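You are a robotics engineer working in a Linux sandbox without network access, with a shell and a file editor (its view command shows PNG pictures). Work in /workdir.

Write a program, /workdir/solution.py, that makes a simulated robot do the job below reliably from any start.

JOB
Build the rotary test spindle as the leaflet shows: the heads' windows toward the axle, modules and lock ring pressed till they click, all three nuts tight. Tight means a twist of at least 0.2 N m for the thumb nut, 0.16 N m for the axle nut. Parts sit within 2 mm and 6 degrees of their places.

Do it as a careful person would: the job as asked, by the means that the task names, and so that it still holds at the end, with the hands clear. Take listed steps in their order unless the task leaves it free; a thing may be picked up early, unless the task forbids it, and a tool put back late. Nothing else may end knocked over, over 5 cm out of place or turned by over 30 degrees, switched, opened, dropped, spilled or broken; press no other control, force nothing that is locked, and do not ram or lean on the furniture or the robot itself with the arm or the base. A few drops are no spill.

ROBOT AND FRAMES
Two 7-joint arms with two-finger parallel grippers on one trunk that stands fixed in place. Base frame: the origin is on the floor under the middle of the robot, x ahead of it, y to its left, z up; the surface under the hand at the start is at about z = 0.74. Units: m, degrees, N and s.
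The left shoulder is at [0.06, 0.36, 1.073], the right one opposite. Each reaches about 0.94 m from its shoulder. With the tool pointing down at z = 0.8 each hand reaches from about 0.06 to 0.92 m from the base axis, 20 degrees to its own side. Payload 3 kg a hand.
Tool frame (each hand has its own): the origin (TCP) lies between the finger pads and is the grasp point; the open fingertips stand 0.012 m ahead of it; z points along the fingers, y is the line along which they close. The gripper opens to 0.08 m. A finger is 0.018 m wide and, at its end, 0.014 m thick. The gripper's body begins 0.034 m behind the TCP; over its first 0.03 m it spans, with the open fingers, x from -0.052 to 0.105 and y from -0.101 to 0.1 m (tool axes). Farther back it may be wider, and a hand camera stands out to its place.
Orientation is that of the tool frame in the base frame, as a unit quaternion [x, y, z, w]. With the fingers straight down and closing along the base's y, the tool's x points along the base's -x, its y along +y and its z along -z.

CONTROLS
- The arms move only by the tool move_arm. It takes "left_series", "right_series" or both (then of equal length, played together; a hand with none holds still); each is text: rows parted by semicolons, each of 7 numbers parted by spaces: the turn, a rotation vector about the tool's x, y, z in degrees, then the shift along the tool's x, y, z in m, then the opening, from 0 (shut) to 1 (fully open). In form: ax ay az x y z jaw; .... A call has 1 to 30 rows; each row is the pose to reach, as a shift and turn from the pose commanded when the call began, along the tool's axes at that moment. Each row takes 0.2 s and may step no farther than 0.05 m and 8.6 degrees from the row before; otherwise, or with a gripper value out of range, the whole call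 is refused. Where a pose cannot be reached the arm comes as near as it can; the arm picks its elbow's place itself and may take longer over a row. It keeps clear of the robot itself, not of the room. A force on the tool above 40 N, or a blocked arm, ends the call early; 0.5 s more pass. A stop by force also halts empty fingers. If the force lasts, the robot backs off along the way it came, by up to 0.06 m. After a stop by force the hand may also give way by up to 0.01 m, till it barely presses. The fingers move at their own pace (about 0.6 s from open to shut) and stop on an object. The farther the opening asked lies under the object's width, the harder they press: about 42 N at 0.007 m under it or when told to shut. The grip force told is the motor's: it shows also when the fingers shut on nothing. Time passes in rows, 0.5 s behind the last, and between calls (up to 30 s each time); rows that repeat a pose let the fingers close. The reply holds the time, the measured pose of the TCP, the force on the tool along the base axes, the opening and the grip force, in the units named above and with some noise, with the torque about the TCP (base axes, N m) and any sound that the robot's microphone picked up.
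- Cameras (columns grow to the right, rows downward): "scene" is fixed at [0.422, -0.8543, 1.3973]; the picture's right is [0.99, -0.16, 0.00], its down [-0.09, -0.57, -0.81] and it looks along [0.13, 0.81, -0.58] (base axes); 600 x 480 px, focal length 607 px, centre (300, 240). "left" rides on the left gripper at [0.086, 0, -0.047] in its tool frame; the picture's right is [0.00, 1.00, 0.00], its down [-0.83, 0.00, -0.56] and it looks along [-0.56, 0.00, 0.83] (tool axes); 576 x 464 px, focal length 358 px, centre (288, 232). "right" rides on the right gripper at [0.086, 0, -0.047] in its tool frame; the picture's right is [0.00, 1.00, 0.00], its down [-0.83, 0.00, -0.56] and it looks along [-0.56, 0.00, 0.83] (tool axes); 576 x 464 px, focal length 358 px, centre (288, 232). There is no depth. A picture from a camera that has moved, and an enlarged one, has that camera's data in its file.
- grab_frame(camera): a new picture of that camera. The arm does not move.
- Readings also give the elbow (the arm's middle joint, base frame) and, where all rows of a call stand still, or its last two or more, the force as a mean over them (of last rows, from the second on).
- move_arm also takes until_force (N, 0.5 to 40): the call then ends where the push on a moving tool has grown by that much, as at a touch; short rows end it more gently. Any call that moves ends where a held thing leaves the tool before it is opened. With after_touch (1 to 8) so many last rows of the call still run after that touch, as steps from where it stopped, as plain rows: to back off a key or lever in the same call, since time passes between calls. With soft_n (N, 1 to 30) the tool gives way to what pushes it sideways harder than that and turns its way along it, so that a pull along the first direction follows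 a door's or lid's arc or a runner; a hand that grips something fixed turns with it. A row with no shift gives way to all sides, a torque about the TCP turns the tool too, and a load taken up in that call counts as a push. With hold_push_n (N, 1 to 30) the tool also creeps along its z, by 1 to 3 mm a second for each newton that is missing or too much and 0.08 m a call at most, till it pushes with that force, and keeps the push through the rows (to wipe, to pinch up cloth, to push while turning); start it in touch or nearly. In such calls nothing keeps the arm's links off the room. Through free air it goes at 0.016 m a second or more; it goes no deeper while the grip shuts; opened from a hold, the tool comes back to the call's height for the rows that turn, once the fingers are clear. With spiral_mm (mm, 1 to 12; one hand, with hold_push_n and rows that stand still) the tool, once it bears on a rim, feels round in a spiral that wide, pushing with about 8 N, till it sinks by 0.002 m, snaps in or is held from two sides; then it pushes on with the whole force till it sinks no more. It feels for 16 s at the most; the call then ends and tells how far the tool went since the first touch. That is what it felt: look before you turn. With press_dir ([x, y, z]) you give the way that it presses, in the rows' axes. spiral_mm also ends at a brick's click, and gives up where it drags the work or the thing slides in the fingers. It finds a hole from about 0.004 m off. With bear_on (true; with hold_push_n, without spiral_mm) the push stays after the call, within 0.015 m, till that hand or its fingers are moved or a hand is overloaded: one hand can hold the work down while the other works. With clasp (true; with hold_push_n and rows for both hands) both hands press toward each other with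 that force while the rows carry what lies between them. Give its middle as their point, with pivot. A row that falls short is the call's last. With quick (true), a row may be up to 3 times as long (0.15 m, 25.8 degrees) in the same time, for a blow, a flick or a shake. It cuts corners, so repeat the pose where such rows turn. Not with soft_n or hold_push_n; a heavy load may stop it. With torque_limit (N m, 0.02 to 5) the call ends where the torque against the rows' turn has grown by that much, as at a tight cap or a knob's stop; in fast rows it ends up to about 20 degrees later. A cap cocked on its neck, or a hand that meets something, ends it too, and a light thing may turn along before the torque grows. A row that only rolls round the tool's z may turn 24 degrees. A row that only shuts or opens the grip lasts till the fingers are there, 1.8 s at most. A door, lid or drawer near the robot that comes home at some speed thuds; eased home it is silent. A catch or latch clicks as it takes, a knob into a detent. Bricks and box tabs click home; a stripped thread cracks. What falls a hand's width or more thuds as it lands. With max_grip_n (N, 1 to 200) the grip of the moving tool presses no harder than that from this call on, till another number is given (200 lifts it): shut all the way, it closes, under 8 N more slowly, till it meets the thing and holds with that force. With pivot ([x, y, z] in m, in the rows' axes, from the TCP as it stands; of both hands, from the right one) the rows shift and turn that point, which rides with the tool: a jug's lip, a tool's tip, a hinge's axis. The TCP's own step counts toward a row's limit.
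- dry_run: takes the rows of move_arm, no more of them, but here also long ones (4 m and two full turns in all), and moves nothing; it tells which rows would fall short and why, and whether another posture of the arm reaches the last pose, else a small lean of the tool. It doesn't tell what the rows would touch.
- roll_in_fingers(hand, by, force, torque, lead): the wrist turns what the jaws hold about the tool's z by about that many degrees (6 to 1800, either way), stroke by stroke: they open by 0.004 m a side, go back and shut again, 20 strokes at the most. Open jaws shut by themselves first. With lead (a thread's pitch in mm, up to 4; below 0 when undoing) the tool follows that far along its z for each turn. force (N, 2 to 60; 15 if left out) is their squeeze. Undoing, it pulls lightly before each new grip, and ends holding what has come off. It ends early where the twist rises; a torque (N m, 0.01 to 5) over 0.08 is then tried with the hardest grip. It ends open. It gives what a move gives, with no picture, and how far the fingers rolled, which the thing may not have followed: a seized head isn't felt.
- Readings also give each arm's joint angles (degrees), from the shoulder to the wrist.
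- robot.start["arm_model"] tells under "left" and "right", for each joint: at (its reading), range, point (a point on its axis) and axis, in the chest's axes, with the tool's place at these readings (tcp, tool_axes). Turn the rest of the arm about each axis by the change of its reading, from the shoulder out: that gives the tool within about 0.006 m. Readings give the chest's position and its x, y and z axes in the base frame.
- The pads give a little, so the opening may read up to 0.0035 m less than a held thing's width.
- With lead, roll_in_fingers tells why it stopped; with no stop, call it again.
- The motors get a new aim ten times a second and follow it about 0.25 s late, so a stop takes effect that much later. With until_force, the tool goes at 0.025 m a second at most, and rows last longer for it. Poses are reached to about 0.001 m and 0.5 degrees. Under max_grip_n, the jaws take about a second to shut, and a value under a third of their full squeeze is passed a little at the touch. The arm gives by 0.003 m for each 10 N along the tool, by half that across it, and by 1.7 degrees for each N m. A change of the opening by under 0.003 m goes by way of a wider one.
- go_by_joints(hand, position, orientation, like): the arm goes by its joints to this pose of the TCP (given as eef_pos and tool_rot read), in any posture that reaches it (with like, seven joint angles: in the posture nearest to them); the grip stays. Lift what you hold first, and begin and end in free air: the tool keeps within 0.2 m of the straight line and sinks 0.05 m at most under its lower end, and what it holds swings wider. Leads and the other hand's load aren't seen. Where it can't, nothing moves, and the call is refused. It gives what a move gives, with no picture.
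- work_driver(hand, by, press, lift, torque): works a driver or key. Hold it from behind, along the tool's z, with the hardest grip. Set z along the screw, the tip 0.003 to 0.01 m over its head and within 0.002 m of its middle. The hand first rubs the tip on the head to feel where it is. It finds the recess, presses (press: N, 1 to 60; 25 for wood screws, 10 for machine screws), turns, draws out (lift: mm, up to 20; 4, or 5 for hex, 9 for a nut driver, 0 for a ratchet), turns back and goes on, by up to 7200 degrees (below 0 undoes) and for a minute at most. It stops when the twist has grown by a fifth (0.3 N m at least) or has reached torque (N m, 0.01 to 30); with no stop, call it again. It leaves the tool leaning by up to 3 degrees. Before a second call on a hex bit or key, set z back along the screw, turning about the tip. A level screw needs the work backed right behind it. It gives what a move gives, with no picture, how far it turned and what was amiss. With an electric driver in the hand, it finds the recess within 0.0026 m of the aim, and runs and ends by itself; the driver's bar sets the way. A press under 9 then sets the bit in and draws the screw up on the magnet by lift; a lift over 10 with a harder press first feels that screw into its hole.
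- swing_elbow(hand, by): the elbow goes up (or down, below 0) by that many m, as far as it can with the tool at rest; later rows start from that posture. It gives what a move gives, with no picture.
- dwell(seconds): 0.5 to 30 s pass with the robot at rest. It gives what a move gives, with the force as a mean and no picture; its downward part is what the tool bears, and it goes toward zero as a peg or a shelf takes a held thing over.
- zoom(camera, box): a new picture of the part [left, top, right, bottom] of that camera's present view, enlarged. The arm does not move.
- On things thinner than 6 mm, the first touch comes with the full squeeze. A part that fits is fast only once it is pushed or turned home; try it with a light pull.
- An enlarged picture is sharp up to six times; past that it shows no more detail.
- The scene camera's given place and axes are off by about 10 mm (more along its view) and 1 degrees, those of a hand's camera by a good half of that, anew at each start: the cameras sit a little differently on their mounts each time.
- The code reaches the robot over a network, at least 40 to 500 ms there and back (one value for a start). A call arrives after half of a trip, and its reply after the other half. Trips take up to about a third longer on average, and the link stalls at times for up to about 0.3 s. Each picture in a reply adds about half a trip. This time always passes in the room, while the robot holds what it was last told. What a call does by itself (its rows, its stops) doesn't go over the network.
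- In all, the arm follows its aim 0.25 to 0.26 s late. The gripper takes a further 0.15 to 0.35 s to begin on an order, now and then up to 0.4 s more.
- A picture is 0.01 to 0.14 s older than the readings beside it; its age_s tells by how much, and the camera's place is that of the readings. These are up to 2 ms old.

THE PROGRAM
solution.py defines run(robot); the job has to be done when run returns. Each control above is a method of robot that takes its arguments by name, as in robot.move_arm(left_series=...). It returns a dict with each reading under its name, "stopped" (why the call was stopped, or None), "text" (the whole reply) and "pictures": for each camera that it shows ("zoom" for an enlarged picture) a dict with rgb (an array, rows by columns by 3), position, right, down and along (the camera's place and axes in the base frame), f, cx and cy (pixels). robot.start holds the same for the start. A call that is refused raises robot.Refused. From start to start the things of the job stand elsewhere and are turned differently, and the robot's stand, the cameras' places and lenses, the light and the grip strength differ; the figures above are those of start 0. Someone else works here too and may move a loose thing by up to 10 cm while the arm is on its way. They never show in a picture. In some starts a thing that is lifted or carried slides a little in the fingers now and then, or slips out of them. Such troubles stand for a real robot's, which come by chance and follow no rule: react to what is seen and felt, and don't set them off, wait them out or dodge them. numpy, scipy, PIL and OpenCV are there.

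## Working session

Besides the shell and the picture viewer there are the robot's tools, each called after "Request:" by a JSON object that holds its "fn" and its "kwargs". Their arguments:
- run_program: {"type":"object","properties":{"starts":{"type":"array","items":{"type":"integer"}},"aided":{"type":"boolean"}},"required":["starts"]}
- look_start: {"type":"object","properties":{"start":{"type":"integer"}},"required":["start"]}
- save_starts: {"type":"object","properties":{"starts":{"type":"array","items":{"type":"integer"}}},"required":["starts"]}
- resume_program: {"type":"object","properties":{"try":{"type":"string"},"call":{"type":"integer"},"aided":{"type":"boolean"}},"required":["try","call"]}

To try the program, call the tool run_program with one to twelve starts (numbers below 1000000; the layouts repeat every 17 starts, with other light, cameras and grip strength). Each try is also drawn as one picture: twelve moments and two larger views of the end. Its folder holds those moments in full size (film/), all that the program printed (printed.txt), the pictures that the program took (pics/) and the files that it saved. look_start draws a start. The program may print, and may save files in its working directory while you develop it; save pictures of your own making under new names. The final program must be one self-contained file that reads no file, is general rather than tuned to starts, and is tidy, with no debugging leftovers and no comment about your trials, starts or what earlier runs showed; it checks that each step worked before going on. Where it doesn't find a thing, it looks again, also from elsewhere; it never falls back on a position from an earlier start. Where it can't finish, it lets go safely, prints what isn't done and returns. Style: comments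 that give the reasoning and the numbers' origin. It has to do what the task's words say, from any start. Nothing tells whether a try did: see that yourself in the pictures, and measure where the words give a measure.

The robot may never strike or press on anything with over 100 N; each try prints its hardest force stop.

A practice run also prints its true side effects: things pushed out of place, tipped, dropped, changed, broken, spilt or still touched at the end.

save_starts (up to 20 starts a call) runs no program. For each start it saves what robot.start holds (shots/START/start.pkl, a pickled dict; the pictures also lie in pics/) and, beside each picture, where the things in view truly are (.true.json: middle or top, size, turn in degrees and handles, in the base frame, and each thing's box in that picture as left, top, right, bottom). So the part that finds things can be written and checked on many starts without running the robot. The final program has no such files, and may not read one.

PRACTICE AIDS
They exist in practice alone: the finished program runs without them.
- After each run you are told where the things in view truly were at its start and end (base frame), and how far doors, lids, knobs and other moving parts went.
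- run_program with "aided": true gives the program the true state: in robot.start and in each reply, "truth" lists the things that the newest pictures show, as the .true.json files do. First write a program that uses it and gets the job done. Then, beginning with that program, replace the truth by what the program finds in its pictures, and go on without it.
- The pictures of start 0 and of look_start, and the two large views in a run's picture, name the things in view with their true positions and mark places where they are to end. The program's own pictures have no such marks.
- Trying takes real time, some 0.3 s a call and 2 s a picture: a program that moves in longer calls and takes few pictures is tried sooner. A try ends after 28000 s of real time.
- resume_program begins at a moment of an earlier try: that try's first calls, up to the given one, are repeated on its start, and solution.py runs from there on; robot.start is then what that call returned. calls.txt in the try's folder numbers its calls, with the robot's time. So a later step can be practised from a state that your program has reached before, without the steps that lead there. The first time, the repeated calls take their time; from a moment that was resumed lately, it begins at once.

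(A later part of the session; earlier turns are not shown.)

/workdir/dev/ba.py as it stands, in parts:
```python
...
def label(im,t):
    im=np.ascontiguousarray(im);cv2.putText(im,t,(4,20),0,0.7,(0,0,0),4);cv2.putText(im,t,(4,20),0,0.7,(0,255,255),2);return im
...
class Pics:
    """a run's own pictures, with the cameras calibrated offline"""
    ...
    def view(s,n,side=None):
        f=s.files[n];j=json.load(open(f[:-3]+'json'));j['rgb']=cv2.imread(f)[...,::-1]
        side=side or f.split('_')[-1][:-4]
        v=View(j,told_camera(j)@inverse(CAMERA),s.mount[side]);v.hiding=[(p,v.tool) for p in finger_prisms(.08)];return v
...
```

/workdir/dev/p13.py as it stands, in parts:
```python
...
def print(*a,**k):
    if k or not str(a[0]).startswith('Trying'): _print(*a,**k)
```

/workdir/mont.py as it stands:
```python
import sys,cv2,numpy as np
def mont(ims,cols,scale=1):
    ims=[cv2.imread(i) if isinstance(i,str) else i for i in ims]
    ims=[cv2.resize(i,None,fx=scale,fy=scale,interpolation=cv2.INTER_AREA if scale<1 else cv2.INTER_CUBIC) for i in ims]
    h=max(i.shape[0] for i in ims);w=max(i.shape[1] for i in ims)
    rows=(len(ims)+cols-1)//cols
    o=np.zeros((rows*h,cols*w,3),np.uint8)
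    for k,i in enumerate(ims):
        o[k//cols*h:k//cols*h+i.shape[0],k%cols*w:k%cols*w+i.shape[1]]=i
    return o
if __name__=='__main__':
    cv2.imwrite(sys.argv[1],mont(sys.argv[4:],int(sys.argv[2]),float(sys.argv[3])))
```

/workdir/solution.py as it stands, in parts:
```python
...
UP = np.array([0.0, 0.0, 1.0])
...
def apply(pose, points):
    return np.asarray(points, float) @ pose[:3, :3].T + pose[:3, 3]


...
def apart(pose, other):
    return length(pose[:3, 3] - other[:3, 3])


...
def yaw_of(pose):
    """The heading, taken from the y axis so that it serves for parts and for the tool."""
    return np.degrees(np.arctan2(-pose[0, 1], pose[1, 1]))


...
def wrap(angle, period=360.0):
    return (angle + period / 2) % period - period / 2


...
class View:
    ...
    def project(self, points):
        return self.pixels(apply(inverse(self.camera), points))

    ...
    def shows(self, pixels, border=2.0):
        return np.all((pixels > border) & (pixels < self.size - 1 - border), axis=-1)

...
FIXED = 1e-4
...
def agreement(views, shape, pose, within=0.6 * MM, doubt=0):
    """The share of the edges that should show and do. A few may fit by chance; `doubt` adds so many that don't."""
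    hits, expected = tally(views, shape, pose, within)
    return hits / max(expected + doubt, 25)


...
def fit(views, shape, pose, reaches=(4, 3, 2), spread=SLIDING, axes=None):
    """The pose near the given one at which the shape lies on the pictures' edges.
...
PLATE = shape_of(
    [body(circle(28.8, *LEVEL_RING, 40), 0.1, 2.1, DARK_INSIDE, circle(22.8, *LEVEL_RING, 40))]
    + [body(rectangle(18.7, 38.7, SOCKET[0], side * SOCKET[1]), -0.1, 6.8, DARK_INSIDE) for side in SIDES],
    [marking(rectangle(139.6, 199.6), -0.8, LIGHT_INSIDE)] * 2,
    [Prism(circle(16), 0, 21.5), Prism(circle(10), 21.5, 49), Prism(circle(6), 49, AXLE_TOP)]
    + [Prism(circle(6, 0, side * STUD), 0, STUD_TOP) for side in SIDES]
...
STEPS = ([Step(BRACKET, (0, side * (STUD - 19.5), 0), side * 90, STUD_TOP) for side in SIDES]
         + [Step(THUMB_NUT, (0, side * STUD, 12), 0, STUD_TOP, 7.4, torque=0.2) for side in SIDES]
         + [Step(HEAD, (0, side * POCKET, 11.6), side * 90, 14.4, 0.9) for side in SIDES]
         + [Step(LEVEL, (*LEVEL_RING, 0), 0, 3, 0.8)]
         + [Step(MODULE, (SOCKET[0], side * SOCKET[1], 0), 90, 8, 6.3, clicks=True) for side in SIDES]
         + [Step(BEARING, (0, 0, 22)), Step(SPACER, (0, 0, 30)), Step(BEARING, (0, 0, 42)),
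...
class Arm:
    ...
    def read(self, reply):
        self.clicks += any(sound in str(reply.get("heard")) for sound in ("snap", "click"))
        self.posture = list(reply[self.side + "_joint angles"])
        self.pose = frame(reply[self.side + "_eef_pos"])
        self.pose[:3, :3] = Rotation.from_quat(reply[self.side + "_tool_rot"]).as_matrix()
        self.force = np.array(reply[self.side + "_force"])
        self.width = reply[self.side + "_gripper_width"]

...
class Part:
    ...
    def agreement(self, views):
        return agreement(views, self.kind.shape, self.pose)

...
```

Request:
{"fn": "run_program", "kwargs": {"starts": [200,201,202,203,204,205,206,207,208,209,210,211]}}

```text
start 200: the program ran to its end; ended at 1236 s after 665 calls; force stops 0; side effects: none; picture: runs/038_start200/film.png
truly, at the start (base frame, m): head bracket middle [0.696, 0.225, 0.751], turned -64.0 degrees; read head middle [0.548, -0.022, 0.745], turned 22.0 degrees; ball bearing middle [0.772, -0.554, 0.744], turned 17.0 degrees; head bracket middle [0.591, 0.083, 0.751], turned 100.0 degrees; read head middle [0.534, -0.095, 0.745], turned -177.0 degrees; ball bearing middle [0.635, -0.374, 0.748], turned -26.0 degrees; bubble level middle [0.613, 0.142, 0.75], turned -166.0 degrees; bearing spacer middle [0.763, -0.192, 0.746], turned -69.0 degrees; spindle hub middle [0.485, -0.036, 0.757], turned -41.0 degrees; code disc middle [0.733, -0.415, 0.75], turned -81.0 degrees; thumb nut middle [0.755, 0.328, 0.748], turned 158.0 degrees; interface module middle [0.823, 0.121, 0.756], turned -105.0 degrees; thumb nut middle [0.872, 0.089, 0.747], turned 87.0 degrees; interface module middle [0.765, -0.05, 0.756], turned 103.0 degrees; lock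 ring middle [0.504, -0.361, 0.745], turned 6.0 degrees; axle nut middle [0.839, -0.538, 0.749], turned -161.0 degrees
truly, at the end (base frame, m): head bracket middle [0.659, -0.18, 0.763], turned -89.0 degrees; ball bearing middle [0.658, -0.12, 0.802], turned 40.0 degrees; head bracket middle [0.658, -0.059, 0.763], turned 90.0 degrees; read head middle [0.659, -0.165, 0.773], turned -89.0 degrees; bubble level middle [0.611, -0.186, 0.762], turned 143.0 degrees; spindle hub middle [0.658, -0.12, 0.793], turned -49.0 degrees; code disc middle [0.658, -0.12, 0.786], turned -49.0 degrees; thumb nut middle [0.658, -0.04, 0.775], turned -89.0 degrees; interface module middle [0.709, -0.185, 0.772], turned -89.0 degrees; thumb nut middle [0.659, -0.2, 0.775], turned 122.0 degrees; interface module middle [0.708, -0.053, 0.772], turned 90.0 degrees; lock ring middle [0.658, -0.12, 0.798], turned 27.0 degrees; axle nut middle [0.658, -0.12, 0.816], turned 38.0 degrees; kitting tray middle [0.692, -0.378, 0.744], turned -93.0 degrees
Trying again, as the thumb nut is not where it was.
Trying again, as the thumb nut is not where it was.
The spindle is built.

start 201: the program ran to its end; ended at 901 s after 525 calls; force stops 0; side effects: none; picture: runs/038_start201/film.png
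truly, at the start (base frame, m): head bracket middle [0.403, 0.051, 0.747], turned -26.0 degrees; read head middle [0.499, -0.038, 0.745], turned 41.0 degrees; head bracket middle [0.57, 0.386, 0.747], turned -79.0 degrees; read head middle [0.548, 0.319, 0.749], turned 118.0 degrees; ball bearing middle [0.758, -0.379, 0.744], turned -104.0 degrees; bubble level middle [0.816, 0.133, 0.746], turned 122.0 degrees; bearing spacer middle [0.426, 0.0, 0.746], turned 124.0 degrees; spindle hub middle [0.653, -0.528, 0.757], turned 24.0 degrees; code disc middle [0.616, -0.372, 0.75], turned -22.0 degrees; thumb nut middle [0.462, 0.292, 0.747], turned -1.0 degrees; interface module middle [0.576, 0.209, 0.76], turned -72.0 degrees; thumb nut middle [0.752, 0.199, 0.747], turned 27.0 degrees; interface module middle [0.475, 0.101, 0.756], turned -21.0 degrees; lock ring middle [0.413, -0.301, 0.745], turned -166.0 degrees; axle nut middle [0.718, -0.178, 0.749], turned 148.0 degrees; kitting tray middle [0.625, 0.215, 0.744], turned -90.0 degrees
truly, at the end (base frame, m): head bracket middle [0.607, -0.008, 0.763], turned 90.0 degrees; read head middle [0.607, -0.024, 0.773], turned 90.0 degrees; head bracket middle [0.608, -0.129, 0.763], turned -90.0 degrees; bubble level middle [0.56, -0.135, 0.762], turned 54.0 degrees; spindle hub middle [0.607, -0.069, 0.793], turned 60.0 degrees; code disc middle [0.607, -0.069, 0.786], turned 7.0 degrees; thumb nut middle [0.607, 0.011, 0.775], turned 88.0 degrees; interface module middle [0.657, -0.002, 0.772], turned -90.0 degrees; thumb nut middle [0.608, -0.149, 0.775], turned 69.0 degrees; interface module middle [0.658, -0.134, 0.772], turned -90.0 degrees; lock ring middle [0.607, -0.069, 0.798], turned -150.0 degrees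; axle nut middle [0.608, -0.069, 0.816], turned -42.0 degrees; kitting tray middle [0.625, -0.355, 0.744], turned -90.0 degrees; kitting tray middle [0.625, 0.215, 0.744], turned -90.0 degrees
The spindle is built.

start 202: the program ran to its end; ended at 1408 s after 754 calls; force stops 0; side effects: none; picture: runs/038_start202/film.png
truly, at the start (base frame, m): head bracket middle [0.365, 0.142, 0.747], turned -96.0 degrees; read head middle [0.704, 0.046, 0.749], turned -135.0 degrees; ball bearing middle [0.623, -0.339, 0.748], turned 17.0 degrees; head bracket middle [0.835, 0.187, 0.747], turned 57.0 degrees; read head middle [0.508, 0.299, 0.745], turned -2.0 degrees; ball bearing middle [0.753, -0.18, 0.744], turned 8.0 degrees; bubble level middle [0.777, 0.258, 0.746], turned 154.0 degrees; bearing spacer middle [0.431, -0.123, 0.746], turned 124.0 degrees; spindle hub middle [0.763, -0.469, 0.757], turned -171.0 degrees; code disc middle [0.655, -0.46, 0.75], turned -90.0 degrees; thumb nut middle [0.683, 0.189, 0.751], turned 3.0 degrees; interface module middle [0.568, 0.319, 0.756], turned 78.0 degrees; thumb nut middle [0.63, 0.264, 0.751], turned -70.0 degrees; interface module middle [0.651, 0.364, 0.756], turned 110.0 degrees; lock ring middle [0.369, -0.378, 0.745], turned 6.0 degrees; axle nut middle [0.386, -0.308, 0.749], turned -37.0 degrees
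truly, at the end (base frame, m): head bracket middle [0.608, -0.058, 0.763], turned 90.0 degrees; read head middle [0.608, -0.164, 0.773], turned -90.0 degrees; head bracket middle [0.607, -0.179, 0.763], turned -91.0 degrees; read head middle [0.608, -0.074, 0.773], turned 90.0 degrees; ball bearing middle [0.608, -0.119, 0.802], turned 46.0 degrees; bubble level middle [0.56, -0.184, 0.762], turned 65.0 degrees; spindle hub middle [0.608, -0.118, 0.793], turned -134.0 degrees; code disc middle [0.608, -0.118, 0.786], turned -54.0 degrees; thumb nut middle [0.607, -0.199, 0.775], turned 72.0 degrees; interface module middle [0.658, -0.053, 0.772], turned 90.0 degrees; thumb nut middle [0.608, -0.039, 0.775], turned 20.0 degrees; interface module middle [0.657, -0.185, 0.772], turned 90.0 degrees; lock ring middle [0.608, -0.118, 0.798], turned 34.0 degrees; axle nut middle [0.608, -0.119, 0.816], turned 138.0 degrees; kitting tray middle [0.625, -0.405, 0.744], turned -90.0 degrees
Trying again, as the head bracket is not where it was.
Trying again, as the interface module did not find its guide.
Trying again, as the ball bearing did not find its guide.
Trying again, as stopped in row 13 (right hand): the held thing left the tool; the commanded pose is now the measured one.
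The spindle is built.

start 203: the program ran to its end; ended at 1003 s after 558 calls; force stops 0; side effects: none; picture: runs/038_start203/film.png
truly, at the start (base frame, m): head bracket middle [0.473, 0.046, 0.747], turned 110.0 degrees; read head middle [0.715, -0.153, 0.745], turned -37.0 degrees; ball bearing middle [0.459, -0.475, 0.744], turned 105.0 degrees; head bracket middle [0.402, 0.095, 0.747], turned 104.0 degrees; read head middle [0.696, 0.321, 0.749], turned 25.0 degrees; ball bearing middle [0.663, -0.546, 0.744], turned -33.0 degrees; bubble level middle [0.65, 0.273, 0.75], turned 50.0 degrees; bearing spacer middle [0.716, -0.268, 0.75], turned 45.0 degrees; spindle hub middle [0.389, -0.287, 0.757], turned -8.0 degrees; code disc middle [0.645, -0.379, 0.75], turned -19.0 degrees; thumb nut middle [0.813, 0.375, 0.747], turned -170.0 degrees; interface module middle [0.565, 0.299, 0.76], turned 13.0 degrees; thumb nut middle [0.666, 0.187, 0.751], turned -65.0 degrees; interface module middle [0.588, 0.222, 0.76], turned -61.0 degrees; lock ring middle [0.444, -0.2, 0.745], turned -96.0 degrees; axle nut middle [0.781, -0.359, 0.749], turned -127.0 degrees
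truly, at the end (base frame, m): head bracket middle [0.61, -0.129, 0.763], turned -89.0 degrees; read head middle [0.609, -0.114, 0.773], turned -90.0 degrees; ball bearing middle [0.61, -0.069, 0.802], turned 2.0 degrees; bubble level middle [0.562, -0.135, 0.762], turned -40.0 degrees; spindle hub middle [0.61, -0.069, 0.793], turned 2.0 degrees; code disc middle [0.61, -0.07, 0.786], turned 7.0 degrees; thumb nut middle [0.61, -0.149, 0.775], turned -103.0 degrees; interface module middle [0.66, -0.135, 0.772], turned -90.0 degrees; thumb nut middle [0.609, 0.011, 0.775], turned -8.0 degrees; lock ring middle [0.61, -0.069, 0.798], turned -94.0 degrees; axle nut middle [0.609, -0.069, 0.816], turned 17.0 degrees; kitting tray middle [0.625, -0.355, 0.744], turned -90.0 degrees
The spindle is built.

start 204: the program ran to its end; ended at 1066 s after 575 calls; force stops 0; side effects: none; picture: runs/038_start204/film.png
truly, at the start (base frame, m): head bracket middle [0.412, 0.232, 0.747], turned 21.0 degrees; read head middle [0.662, 0.191, 0.749], turned -97.0 degrees; ball bearing middle [0.516, -0.366, 0.744], turned -91.0 degrees; head bracket middle [0.681, 0.15, 0.751], turned 7.0 degrees; read head middle [0.794, -0.125, 0.745], turned 145.0 degrees; ball bearing middle [0.545, 0.034, 0.744], turned -45.0 degrees; bubble level middle [0.707, 0.206, 0.75], turned -179.0 degrees; bearing spacer middle [0.689, -0.244, 0.75], turned 21.0 degrees; spindle hub middle [0.617, -0.283, 0.761], turned -90.0 degrees; code disc middle [0.705, -0.36, 0.75], turned -90.0 degrees; thumb nut middle [0.792, 0.083, 0.747], turned 0.0 degrees; interface module middle [0.596, 0.253, 0.76], turned -63.0 degrees; thumb nut middle [0.837, 0.354, 0.747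], turned 75.0 degrees; interface module middle [0.837, 0.279, 0.756], turned -4.0 degrees; lock ring middle [0.827, -0.289, 0.745], turned 12.0 degrees; axle nut middle [0.454, -0.225, 0.749], turned -35.0 degrees
truly, at the end (base frame, m): head bracket middle [0.659, 0.04, 0.763], turned 90.0 degrees; read head middle [0.659, 0.025, 0.773], turned 90.0 degrees; ball bearing middle [0.659, -0.02, 0.782], turned -61.0 degrees; head bracket middle [0.659, -0.081, 0.763], turned -90.0 degrees; read head middle [0.659, -0.065, 0.773], turned -90.0 degrees; ball bearing middle [0.659, -0.02, 0.802], turned -29.0 degrees; bubble level middle [0.611, -0.087, 0.762], turned 101.0 degrees; bearing spacer middle [0.659, -0.02, 0.792], turned 34.0 degrees; spindle hub middle [0.659, -0.02, 0.793], turned -75.0 degrees; code disc middle [0.659, -0.02, 0.786], turned -69.0 degrees; thumb nut middle [0.659, -0.1, 0.775], turned 53.0 degrees; interface module middle [0.709, 0.046, 0.772], turned -90.0 degrees; thumb nut middle [0.659, 0.06, 0.775], turned 158.0 degrees; interface module middle [0.709, -0.086, 0.772], turned -90.0 degrees; lock ring middle [0.659, -0.02, 0.798], turned 36.0 degrees; axle nut middle [0.659, -0.02, 0.816], turned 121.0 degrees
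Trying again, as the ball bearing did not find its guide.
The spindle is built.

start 205: the program ran to its end; ended at 1228 s after 657 calls; force stops 0; side effects: none; picture: runs/038_start205/film.png
truly, at the start (base frame, m): head bracket middle [0.463, 0.154, 0.747], turned 172.0 degrees; read head middle [0.458, 0.223, 0.745], turned 29.0 degrees; ball bearing middle [0.657, -0.205, 0.748], turned 83.0 degrees; head bracket middle [0.807, 0.361, 0.747], turned 155.0 degrees; read head middle [0.766, 0.008, 0.745], turned 159.0 degrees; ball bearing middle [0.455, -0.013, 0.744], turned 72.0 degrees; bubble level middle [0.566, 0.18, 0.75], turned -171.0 degrees; bearing spacer middle [0.543, -0.107, 0.746], turned -78.0 degrees; spindle hub middle [0.456, 0.065, 0.757], turned 135.0 degrees; code disc middle [0.602, -0.366, 0.75], turned -114.0 degrees; thumb nut middle [0.59, 0.351, 0.751], turned 18.0 degrees; interface module middle [0.65, 0.242, 0.76], turned 16.0 degrees; thumb nut middle [0.752, 0.113, 0.747], turned -60.0 degrees; interface module middle [0.368, 0.111, 0.756], turned -159.0 degrees; lock ring middle [0.532, -0.273, 0.749], turned -155.0 degrees; axle nut middle [0.622, -0.272, 0.753], turned 138.0 degrees
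truly, at the end (base frame, m): head bracket middle [0.606, 0.091, 0.763], turned 90.0 degrees; ball bearing middle [0.607, 0.031, 0.802], turned 111.0 degrees; head bracket middle [0.607, -0.03, 0.763], turned -90.0 degrees; read head middle [0.607, -0.015, 0.773], turned -90.0 degrees; bubble level middle [0.559, -0.036, 0.762], turned 120.0 degrees; spindle hub middle [0.607, 0.031, 0.793], turned 134.0 degrees; code disc middle [0.607, 0.031, 0.786], turned -166.0 degrees; thumb nut middle [0.606, 0.11, 0.775], turned 110.0 degrees; interface module middle [0.657, -0.035, 0.772], turned -90.0 degrees; thumb nut middle [0.607, -0.05, 0.775], turned -5.0 degrees; interface module middle [0.657, 0.097, 0.772], turned -90.0 degrees; lock ring middle [0.607, 0.031, 0.798], turned -65.0 degrees; axle nut middle [0.607, 0.03, 0.816], turned -52.0 degrees; kitting tray middle [0.597, -0.304, 0.744], turned -114.0 degrees; kitting tray middle [0.618, 0.301, 0.744], turned -90.0 degrees
Trying again, as stopped in row 13 (right hand): the held thing left the tool; the commanded pose is now the measured one.
Trying again, as no axle nut was found.
The spindle is built.

start 206: the program ran to its end; ended at 1064 s after 587 calls; force stops 0; side effects: none; picture: runs/038_start206/film.png
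truly, at the start (base frame, m): head bracket middle [0.461, 0.268, 0.747], turned 114.0 degrees; read head middle [0.895, 0.379, 0.745], turned 70.0 degrees; ball bearing middle [0.802, -0.141, 0.744], turned 119.0 degrees; head bracket middle [0.722, 0.426, 0.747], turned 27.0 degrees; read head middle [0.509, 0.394, 0.745], turned 115.0 degrees; ball bearing middle [0.462, -0.36, 0.744], turned -50.0 degrees; bubble level middle [0.68, 0.367, 0.75], turned -144.0 degrees; bearing spacer middle [0.78, 0.059, 0.746], turned -115.0 degrees; spindle hub middle [0.551, -0.182, 0.757], turned 155.0 degrees; code disc middle [0.736, -0.376, 0.75], turned -91.0 degrees; thumb nut middle [0.702, 0.278, 0.751], turned -121.0 degrees; interface module middle [0.628, 0.312, 0.76], turned 137.0 degrees; thumb nut middle [0.613, 0.15, 0.751], turned -90.0 degrees; interface module middle [0.728, 0.11, 0.756], turned 48.0 degrees; lock ring middle [0.718, -0.247, 0.749], turned -64.0 degrees; axle nut middle [0.791, -0.025, 0.749], turned -174.0 degrees
truly, at the end (base frame, m): head bracket middle [0.657, 0.042, 0.763], turned 90.0 degrees; read head middle [0.657, -0.064, 0.773], turned -90.0 degrees; ball bearing middle [0.657, -0.019, 0.802], turned -179.0 degrees; head bracket middle [0.657, -0.079, 0.763], turned -90.0 degrees; read head middle [0.657, 0.026, 0.773], turned 90.0 degrees; ball bearing middle [0.657, -0.019, 0.782], turned -30.0 degrees; bubble level middle [0.609, -0.085, 0.762], turned 121.0 degrees; bearing spacer middle [0.657, -0.019, 0.792], turned -162.0 degrees; spindle hub middle [0.657, -0.019, 0.793], turned 160.0 degrees; code disc middle [0.657, -0.019, 0.786], turned -61.0 degrees; thumb nut middle [0.657, -0.099, 0.775], turned -41.0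 degrees; interface module middle [0.707, 0.047, 0.772], turned 90.0 degrees; thumb nut middle [0.658, 0.061, 0.775], turned 8.0 degrees; interface module middle [0.707, -0.085, 0.772], turned 90.0 degrees; lock ring middle [0.657, -0.019, 0.798], turned -46.0 degrees; axle nut middle [0.657, -0.019, 0.816], turned 6.0 degrees
Trying again, as the thumb nut is not where it was.
The spindle is built.

start 207: the program ran to its end; ended at 1288 s after 682 calls; force stops 0; side effects: none; picture: runs/038_start207/film.png
truly, at the start (base frame, m): head bracket middle [0.434, 0.433, 0.747], turned 91.0 degrees; read head middle [0.615, 0.382, 0.749], turned 149.0 degrees; ball bearing middle [0.446, -0.203, 0.744], turned -179.0 degrees; head bracket middle [0.418, 0.203, 0.747], turned -91.0 degrees; read head middle [0.788, -0.064, 0.745], turned -156.0 degrees; ball bearing middle [0.492, -0.14, 0.744], turned -44.0 degrees; bubble level middle [0.494, 0.158, 0.746], turned -133.0 degrees; bearing spacer middle [0.758, -0.138, 0.75], turned -143.0 degrees; spindle hub middle [0.915, -0.258, 0.757], turned 110.0 degrees; code disc middle [0.648, -0.263, 0.75], turned 108.0 degrees; thumb nut middle [0.507, -0.006, 0.747], turned 8.0 degrees; interface module middle [0.731, 0.2, 0.76], turned 169.0 degrees; thumb nut middle [0.665, 0.307, 0.751], turned 63.0 degrees; interface module middle [0.802, 0.492, 0.756], turned 167.0 degrees; lock ring middle [0.43, -0.293, 0.745], turned -147.0 degrees; axle nut middle [0.442, -0.021, 0.749], turned 170.0 degrees
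truly, at the end (base frame, m): head bracket middle [0.658, 0.091, 0.763], turned 90.0 degrees; read head middle [0.658, 0.075, 0.773], turned 91.0 degrees; head bracket middle [0.659, -0.03, 0.763], turned -90.0 degrees; bubble level middle [0.611, -0.036, 0.762], turned 156.0 degrees; spindle hub middle [0.658, 0.03, 0.793], turned 157.0 degrees; code disc middle [0.658, 0.03, 0.786], turned 138.0 degrees; thumb nut middle [0.658, 0.11, 0.775], turned 144.0 degrees; interface module middle [0.708, 0.097, 0.772], turned 90.0 degrees; thumb nut middle [0.659, -0.05, 0.775], turned 143.0 degrees; interface module middle [0.709, -0.035, 0.772], turned 90.0 degrees; lock ring middle [0.658, 0.03, 0.798], turned -119.0 degrees; axle nut middle [0.658, 0.03, 0.816], turned -42.0 degrees; kitting tray middle [0.681, 0.303, 0.744], turned -88.0 degrees; kitting tray middle [0.675, -0.255, 0.744], turned -90.0 degrees
Trying again, as stopped in row 7 (right hand): the held thing left the tool; the commanded pose is now the measured one.
Trying again, as stopped in row 7 (right hand): the held thing left the tool; the commanded pose is now the measured one.
Trying again, as stopped in row 8 (left hand): the held thing left the tool; the commanded pose is now the measured one.
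The spindle is built.

start 208: the program ran to its end; ended at 930 s after 563 calls; force stops 0; side effects: none; picture: runs/038_start208/film.png
truly, at the start (base frame, m): head bracket middle [0.454, -0.011, 0.747], turned -156.0 degrees; read head middle [0.684, 0.145, 0.749], turned 144.0 degrees; ball bearing middle [0.5, -0.141, 0.744], turned 112.0 degrees; head bracket middle [0.44, 0.133, 0.747], turned -97.0 degrees; read head middle [0.816, 0.04, 0.745], turned 94.0 degrees; ball bearing middle [0.825, -0.434, 0.744], turned -5.0 degrees; bubble level middle [0.51, -0.081, 0.746], turned -27.0 degrees; bearing spacer middle [0.67, -0.343, 0.75], turned -174.0 degrees; spindle hub middle [0.471, -0.235, 0.757], turned 23.0 degrees; code disc middle [0.705, -0.46, 0.75], turned -90.0 degrees; thumb nut middle [0.882, 0.272, 0.747], turned 106.0 degrees; interface module middle [0.685, 0.246, 0.76], turned -151.0 degrees; thumb nut middle [0.539, -0.015, 0.747], turned -118.0 degrees; interface module middle [0.817, 0.214, 0.756], turned 152.0 degrees; lock ring middle [0.456, -0.351, 0.745], turned -64.0 degrees; axle nut middle [0.447, -0.494, 0.749], turned -76.0 degrees
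truly, at the end (base frame, m): head bracket middle [0.659, -0.06, 0.763], turned 91.0 degrees; head bracket middle [0.66, -0.181, 0.763], turned -90.0 degrees; read head middle [0.66, -0.165, 0.773], turned -90.0 degrees; ball bearing middle [0.66, -0.12, 0.802], turned 72.0 degrees; bubble level middle [0.612, -0.187, 0.762], turned -61.0 degrees; spindle hub middle [0.66, -0.12, 0.793], turned 27.0 degrees; code disc middle [0.66, -0.12, 0.786], turned -55.0 degrees; thumb nut middle [0.66, -0.2, 0.775], turned 147.0 degrees; interface module middle [0.709, -0.054, 0.772], turned 90.0 degrees; thumb nut middle [0.659, -0.04, 0.775], turned -9.0 degrees; interface module middle [0.71, -0.186, 0.772], turned 91.0 degrees; lock ring middle [0.66, -0.12, 0.798], turned -35.0 degrees; axle nut middle [0.66, -0.12, 0.816], turned 111.0 degrees; kitting tray middle [0.675, -0.405, 0.744], turned -90.0 degrees
The spindle is built.

start 209: the program ran to its end; ended at 1395 s after 698 calls; force stops 0; side effects: none; picture: runs/038_start209/film.png
truly, at the start (base frame, m): head bracket middle [0.82, 0.43, 0.747], turned 143.0 degrees; read head middle [0.58, 0.464, 0.745], turned -129.0 degrees; ball bearing middle [0.714, -0.106, 0.744], turned 86.0 degrees; head bracket middle [0.658, 0.349, 0.751], turned -58.0 degrees; read head middle [0.802, 0.362, 0.745], turned 34.0 degrees; ball bearing middle [0.597, 0.163, 0.744], turned 45.0 degrees; bubble level middle [0.376, 0.248, 0.746], turned 73.0 degrees; bearing spacer middle [0.715, 0.003, 0.746], turned -24.0 degrees; spindle hub middle [0.444, -0.074, 0.757], turned 96.0 degrees; code disc middle [0.666, -0.349, 0.75], turned -94.0 degrees; thumb nut middle [0.892, 0.26, 0.747],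 turned 33.0 degrees; interface module middle [0.812, 0.291, 0.756], turned -134.0 degrees; thumb nut middle [0.511, 0.431, 0.749], turned 35.0 degrees; interface module middle [0.566, 0.307, 0.76], turned -119.0 degrees; lock ring middle [0.387, -0.161, 0.745], turned -154.0 degrees; axle nut middle [0.561, -0.279, 0.753], turned 175.0 degrees
truly, at the end (base frame, m): head bracket middle [0.608, 0.091, 0.763], turned 90.0 degrees; read head middle [0.608, -0.014, 0.773], turned -90.0 degrees; ball bearing middle [0.608, 0.03, 0.802], turned 93.0 degrees; head bracket middle [0.608, -0.03, 0.763], turned -90.0 degrees; read head middle [0.608, 0.076, 0.773], turned 90.0 degrees; bubble level middle [0.561, -0.036, 0.762], turned 0.0 degrees; spindle hub middle [0.608, 0.03, 0.793], turned 110.0 degrees; code disc middle [0.608, 0.03, 0.786], turned -41.0 degrees; thumb nut middle [0.608, -0.05, 0.775], turned 146.0 degrees; interface module middle [0.658, -0.035, 0.772], turned -90.0 degrees; thumb nut middle [0.608, 0.11, 0.775], turned 87.0 degrees; interface module middle [0.658, 0.097, 0.772], turned -90.0 degrees; lock ring middle [0.608, 0.03, 0.798], turned -146.0 degrees; axle nut middle [0.608, 0.03, 0.816], turned -22.0 degrees; kitting tray middle [0.625, 0.315, 0.744], turned -90.0 degrees; kitting tray middle [0.64, -0.292, 0.744], turned -94.0 degrees
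Trying again, as the thumb nut is not where it was.
Trying again, as no thumb nut can be got at.
Trying again, as the code disc could not be got between the fingers.
The spindle is built.

start 210: the program ran to its end; ended at 1057 s after 585 calls; force stops 0; side effects: none; picture: runs/038_start210/film.png
truly, at the start (base frame, m): head bracket middle [0.557, 0.078, 0.751], turned -25.0 degrees; read head middle [0.763, 0.125, 0.745], turned -107.0 degrees; ball bearing middle [0.473, -0.097, 0.744], turned -69.0 degrees; head bracket middle [0.576, 0.267, 0.747], turned 54.0 degrees; read head middle [0.555, 0.009, 0.749], turned -136.0 degrees; ball bearing middle [0.586, -0.418, 0.748], turned -164.0 degrees; bubble level middle [0.624, 0.064, 0.75], turned 114.0 degrees; bearing spacer middle [0.734, -0.207, 0.746], turned 124.0 degrees; spindle hub middle [0.374, -0.193, 0.757], turned 92.0 degrees; code disc middle [0.655, -0.51, 0.75], turned -90.0 degrees; thumb nut middle [0.669, 0.161, 0.751], turned 15.0 degrees; interface module middle [0.444, 0.073, 0.756], turned -42.0 degrees; thumb nut middle [0.396, 0.098, 0.747], turned 59.0 degrees; interface module middle [0.549, 0.33, 0.756], turned -67.0 degrees; lock ring middle [0.389, -0.386, 0.745], turned 37.0 degrees; axle nut middle [0.807, -0.484, 0.749], turned -7.0 degrees
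truly, at the end (base frame, m): head bracket middle [0.61, -0.11, 0.763], turned 90.0 degrees; read head middle [0.61, -0.215, 0.773], turned -90.0 degrees; head bracket middle [0.61, -0.231, 0.763], turned -90.0 degrees; bubble level middle [0.562, -0.236, 0.762], turned 69.0 degrees; spindle hub middle [0.61, -0.17, 0.793], turned 80.0 degrees; code disc middle [0.61, -0.17, 0.786], turned -61.0 degrees; thumb nut middle [0.609, -0.25, 0.775], turned 86.0 degrees; interface module middle [0.659, -0.104, 0.772], turned -90.0 degrees; thumb nut middle [0.609, -0.09, 0.775], turned 136.0 degrees; interface module middle [0.659, -0.236, 0.772], turned -90.0 degrees; lock ring middle [0.61, -0.17, 0.798], turned 59.0 degrees; axle nut middle [0.609, -0.17, 0.816], turned 168.0 degrees; kitting tray middle [0.625, -0.455, 0.744], turned -90.0 degrees
The spindle is built.

start 211: the program ran to its end; ended at 1253 s after 619 calls; force stops 0; side effects: none; picture: runs/038_start211/film.png
truly, at the start (base frame, m): head bracket middle [0.759, 0.207, 0.747], turned 76.0 degrees; read head middle [0.713, 0.156, 0.749], turned -155.0 degrees; ball bearing middle [0.732, -0.013, 0.744], turned -94.0 degrees; head bracket middle [0.685, 0.47, 0.747], turned -109.0 degrees; read head middle [0.459, 0.318, 0.745], turned -90.0 degrees; ball bearing middle [0.699, -0.232, 0.744], turned -6.0 degrees; bubble level middle [0.473, 0.166, 0.746], turned 130.0 degrees; bearing spacer middle [0.536, -0.154, 0.746], turned 146.0 degrees; spindle hub middle [0.456, -0.094, 0.757], turned -78.0 degrees; code disc middle [0.561, -0.352, 0.75], turned -86.0 degrees; thumb nut middle [0.55, 0.19, 0.751], turned -69.0 degrees; interface module middle [0.796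, 0.366, 0.756], turned -22.0 degrees; thumb nut middle [0.4, 0.293, 0.747], turned -63.0 degrees; interface module middle [0.697, 0.373, 0.76], turned -177.0 degrees; lock ring middle [0.501, -0.463, 0.745], turned -165.0 degrees; axle nut middle [0.708, -0.287, 0.749], turned 83.0 degrees
truly, at the end (base frame, m): head bracket middle [0.607, -0.079, 0.763], turned -90.0 degrees; read head middle [0.607, -0.064, 0.773], turned -90.0 degrees; ball bearing middle [0.607, -0.019, 0.802], turned -30.0 degrees; head bracket middle [0.607, 0.042, 0.763], turned 91.0 degrees; bubble level middle [0.559, -0.085, 0.762], turned 62.0 degrees; bearing spacer middle [0.607, -0.019, 0.792], turned 129.0 degrees; spindle hub middle [0.607, -0.019, 0.793], turned -75.0 degrees; code disc middle [0.607, -0.019, 0.786], turned -50.0 degrees; thumb nut middle [0.607, -0.099, 0.775], turned 70.0 degrees; interface module middle [0.657, -0.085, 0.772], turned -90.0 degrees; thumb nut middle [0.607, 0.061, 0.775], turned 31.0 degrees; interface module middle [0.657, 0.047, 0.772], turned 90.0 degrees; lock ring middle [0.607, -0.019, 0.798], turned -167.0 degrees; axle nut middle [0.607, -0.019, 0.816], turned -123.0 degrees; kitting tray middle [0.528, -0.3, 0.744], turned -86.0 degrees; kitting tray middle [0.625, 0.265, 0.744], turned -90.0 degrees
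Trying again, as the thumb nut is not where it was.
The spindle is built.
```

```bash
cd /workdir; cat > dev/t60.py <<'EOF'
exec(open('/workdir/dev/ba.py').read())
ims=[]
for d in sorted(glob.glob('runs/038_*')):
    P=Pics(d[5:]);ns=[n for n in sorted(P.files) if 'zoom' not in P.files[n]];got=None
    for n in ns[::-1][:45]:
        v=P.view(n)
        if not v.shows(v.project(P.plate[:3,3])) or v.camera[2,3]>1.02: continue
        pl=fit([v],PLATE,P.plate,(12,8,5,3,2),(3,3,FIXED,FIXED,FIXED,2))
        r=[]
        for s in STEPS[4:6]+[STEPS[11]]:
            p=fit([v],s.kind.shape,pl@s.seat,(4,3,2),(1,1,FIXED,FIXED,FIXED,3 if s.kind.period else FIXED));r.append((agreement([v],s.kind.shape,p),apart(p,pl@s.seat)*1e3,wrap(yaw_of(p)-yaw_of(pl@s.seat))))
        r=np.array(r)
        if got is None or r[:,0].min()>got[0][:,0].min(): got=(r,n,v)
    r,n,v=got;print(d[-3:],n,'agree',r[:,0].round(2),'mm off',r[:,1].round(1),'deg',r[:2,2].round(1))
    c=v.project(apply(P.plate,UP*.022)).astype(int);x,y=np.clip(c[0]-140,0,576-280),np.clip(c[1]-113,0,464-226)
    ims+=[label(cv2.resize(v.rgb.astype(np.uint8)[y:y+226,x:x+280,::-1],(330,266),interpolation=cv2.INTER_CUBIC),d[-3:]),cv2.resize(cv2.imread(P.files[max(P.files)]),(330,266),interpolation=cv2.INTER_AREA)]
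cv2.imwrite('v/a.png',np.vstack([np.hstack(ims[i:i+6]) for i in range(0,24,6)]))
EOF
python3 dev/t60.py; cmp solution.py runs/038_start200/solution.py && echo same
```

```text
200 576 agree [0.79 0.95 0.93] mm off [0.3 0.1 0.2] deg [-0.3  0.2]
201 445 agree [0.78 0.89 0.93] mm off [0.4 0.5 0.2] deg [-0.6  0.2]
202 628 agree [0.78 0.9  0.89] mm off [0.4 0.1 0.4] deg [-0.1 -0. ]
203 474 agree [0.77 0.81 0.89] mm off [0.1 0.3 0.3] deg [-0.5 -0.3]
204 506 agree [0.57 0.83 0.87] mm off [0.6 0.4 0.1] deg [4.4 0.3]
205 455 agree [0.72 0.88 0.9 ] mm off [0.3 0.3 0.1] deg [-0.7 -0.1]
206 492 agree [0.76 0.87 0.92] mm off [0.6 0.2 0.3] deg [-0.3 -0.6]
207 578 agree [0.35 0.92 0.45] mm off [0.7 0.5 0.2] deg [ 3.9 -0.4]
208 483 agree [0.75 0.86 0.91] mm off [0.2 0.1 0.2] deg [-0.4  0.2]
209 552 agree [0.71 0.92 0.92] mm off [0.6 0.5 0.2] deg [-0.7 -0.1]
210 506 agree [0.78 0.86 0.91] mm off [0.1 0.5 0.1] deg [ 0.1 -0.3]
211 542 agree [0.78 0.93 0.93] mm off [0.3 0.2 0.1] deg [-0.   0.1]
same
```

View /workdir/v/a.png

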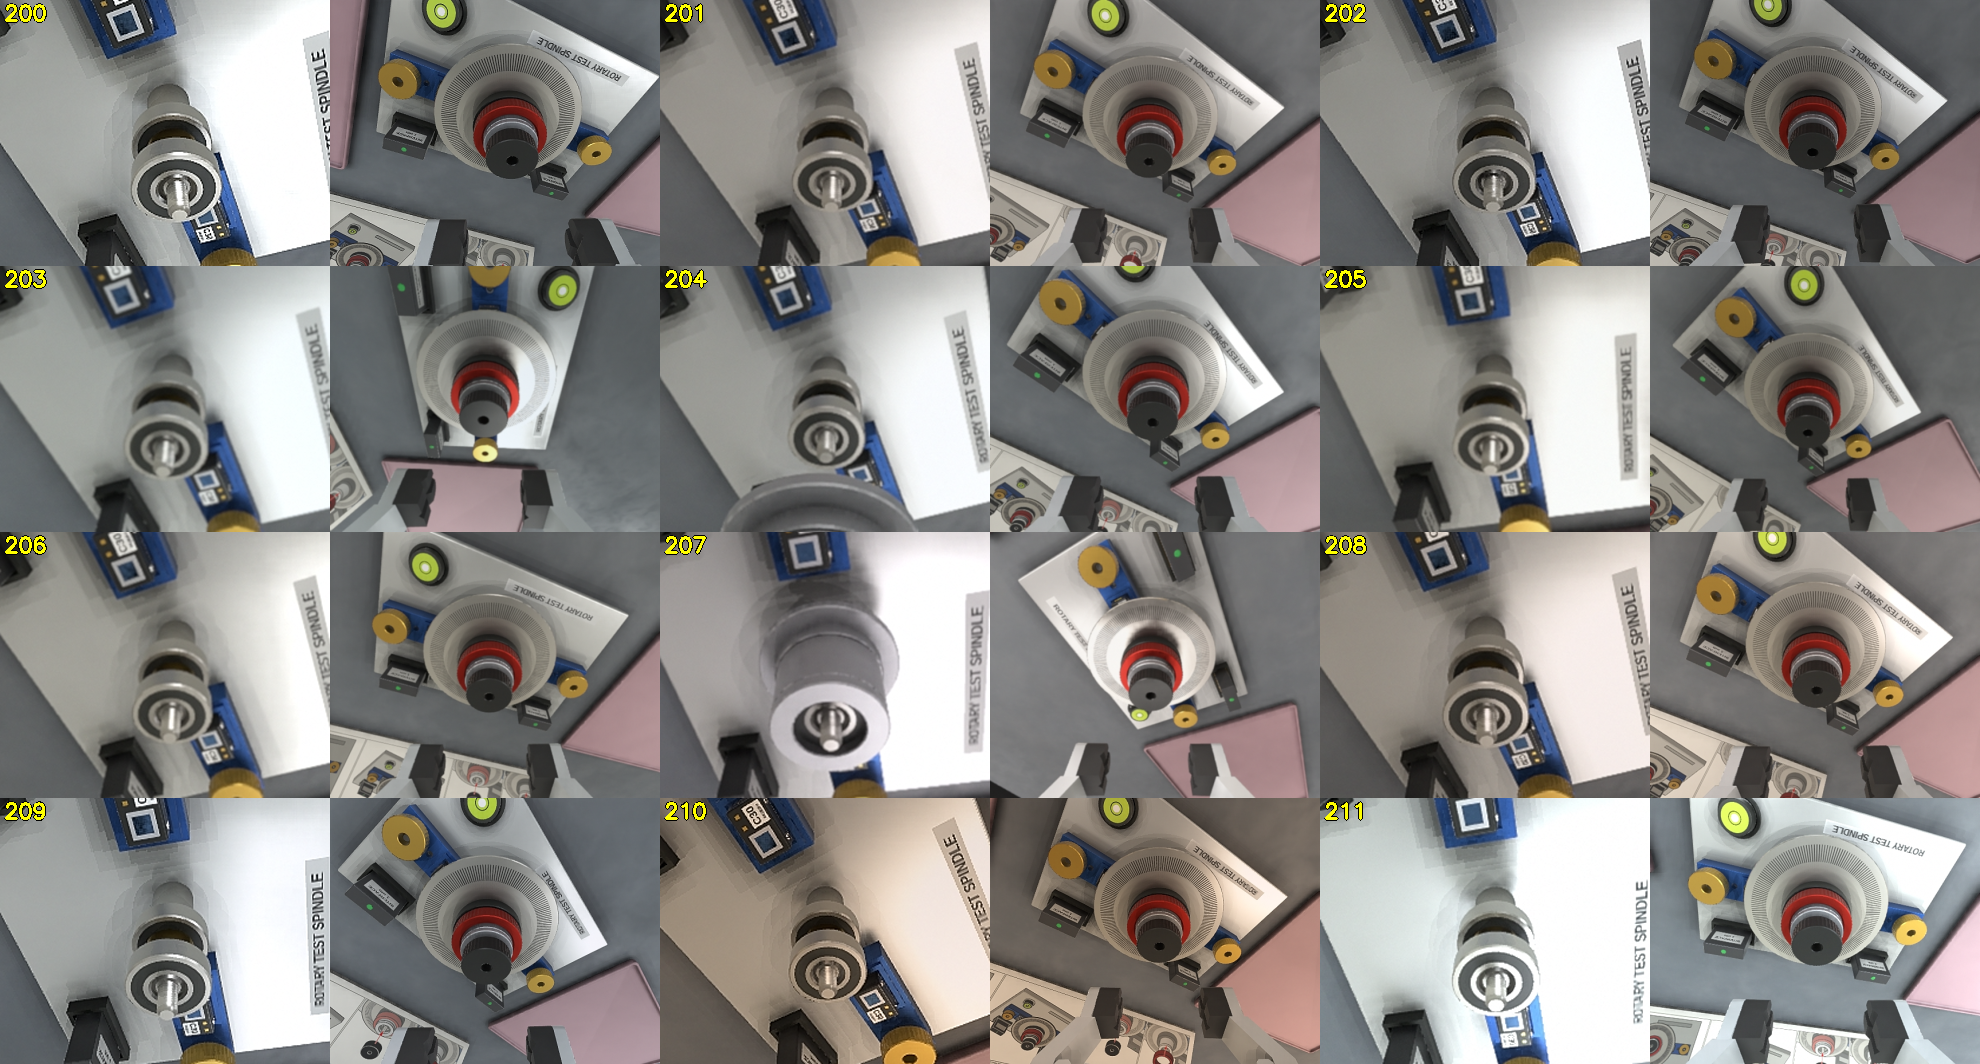

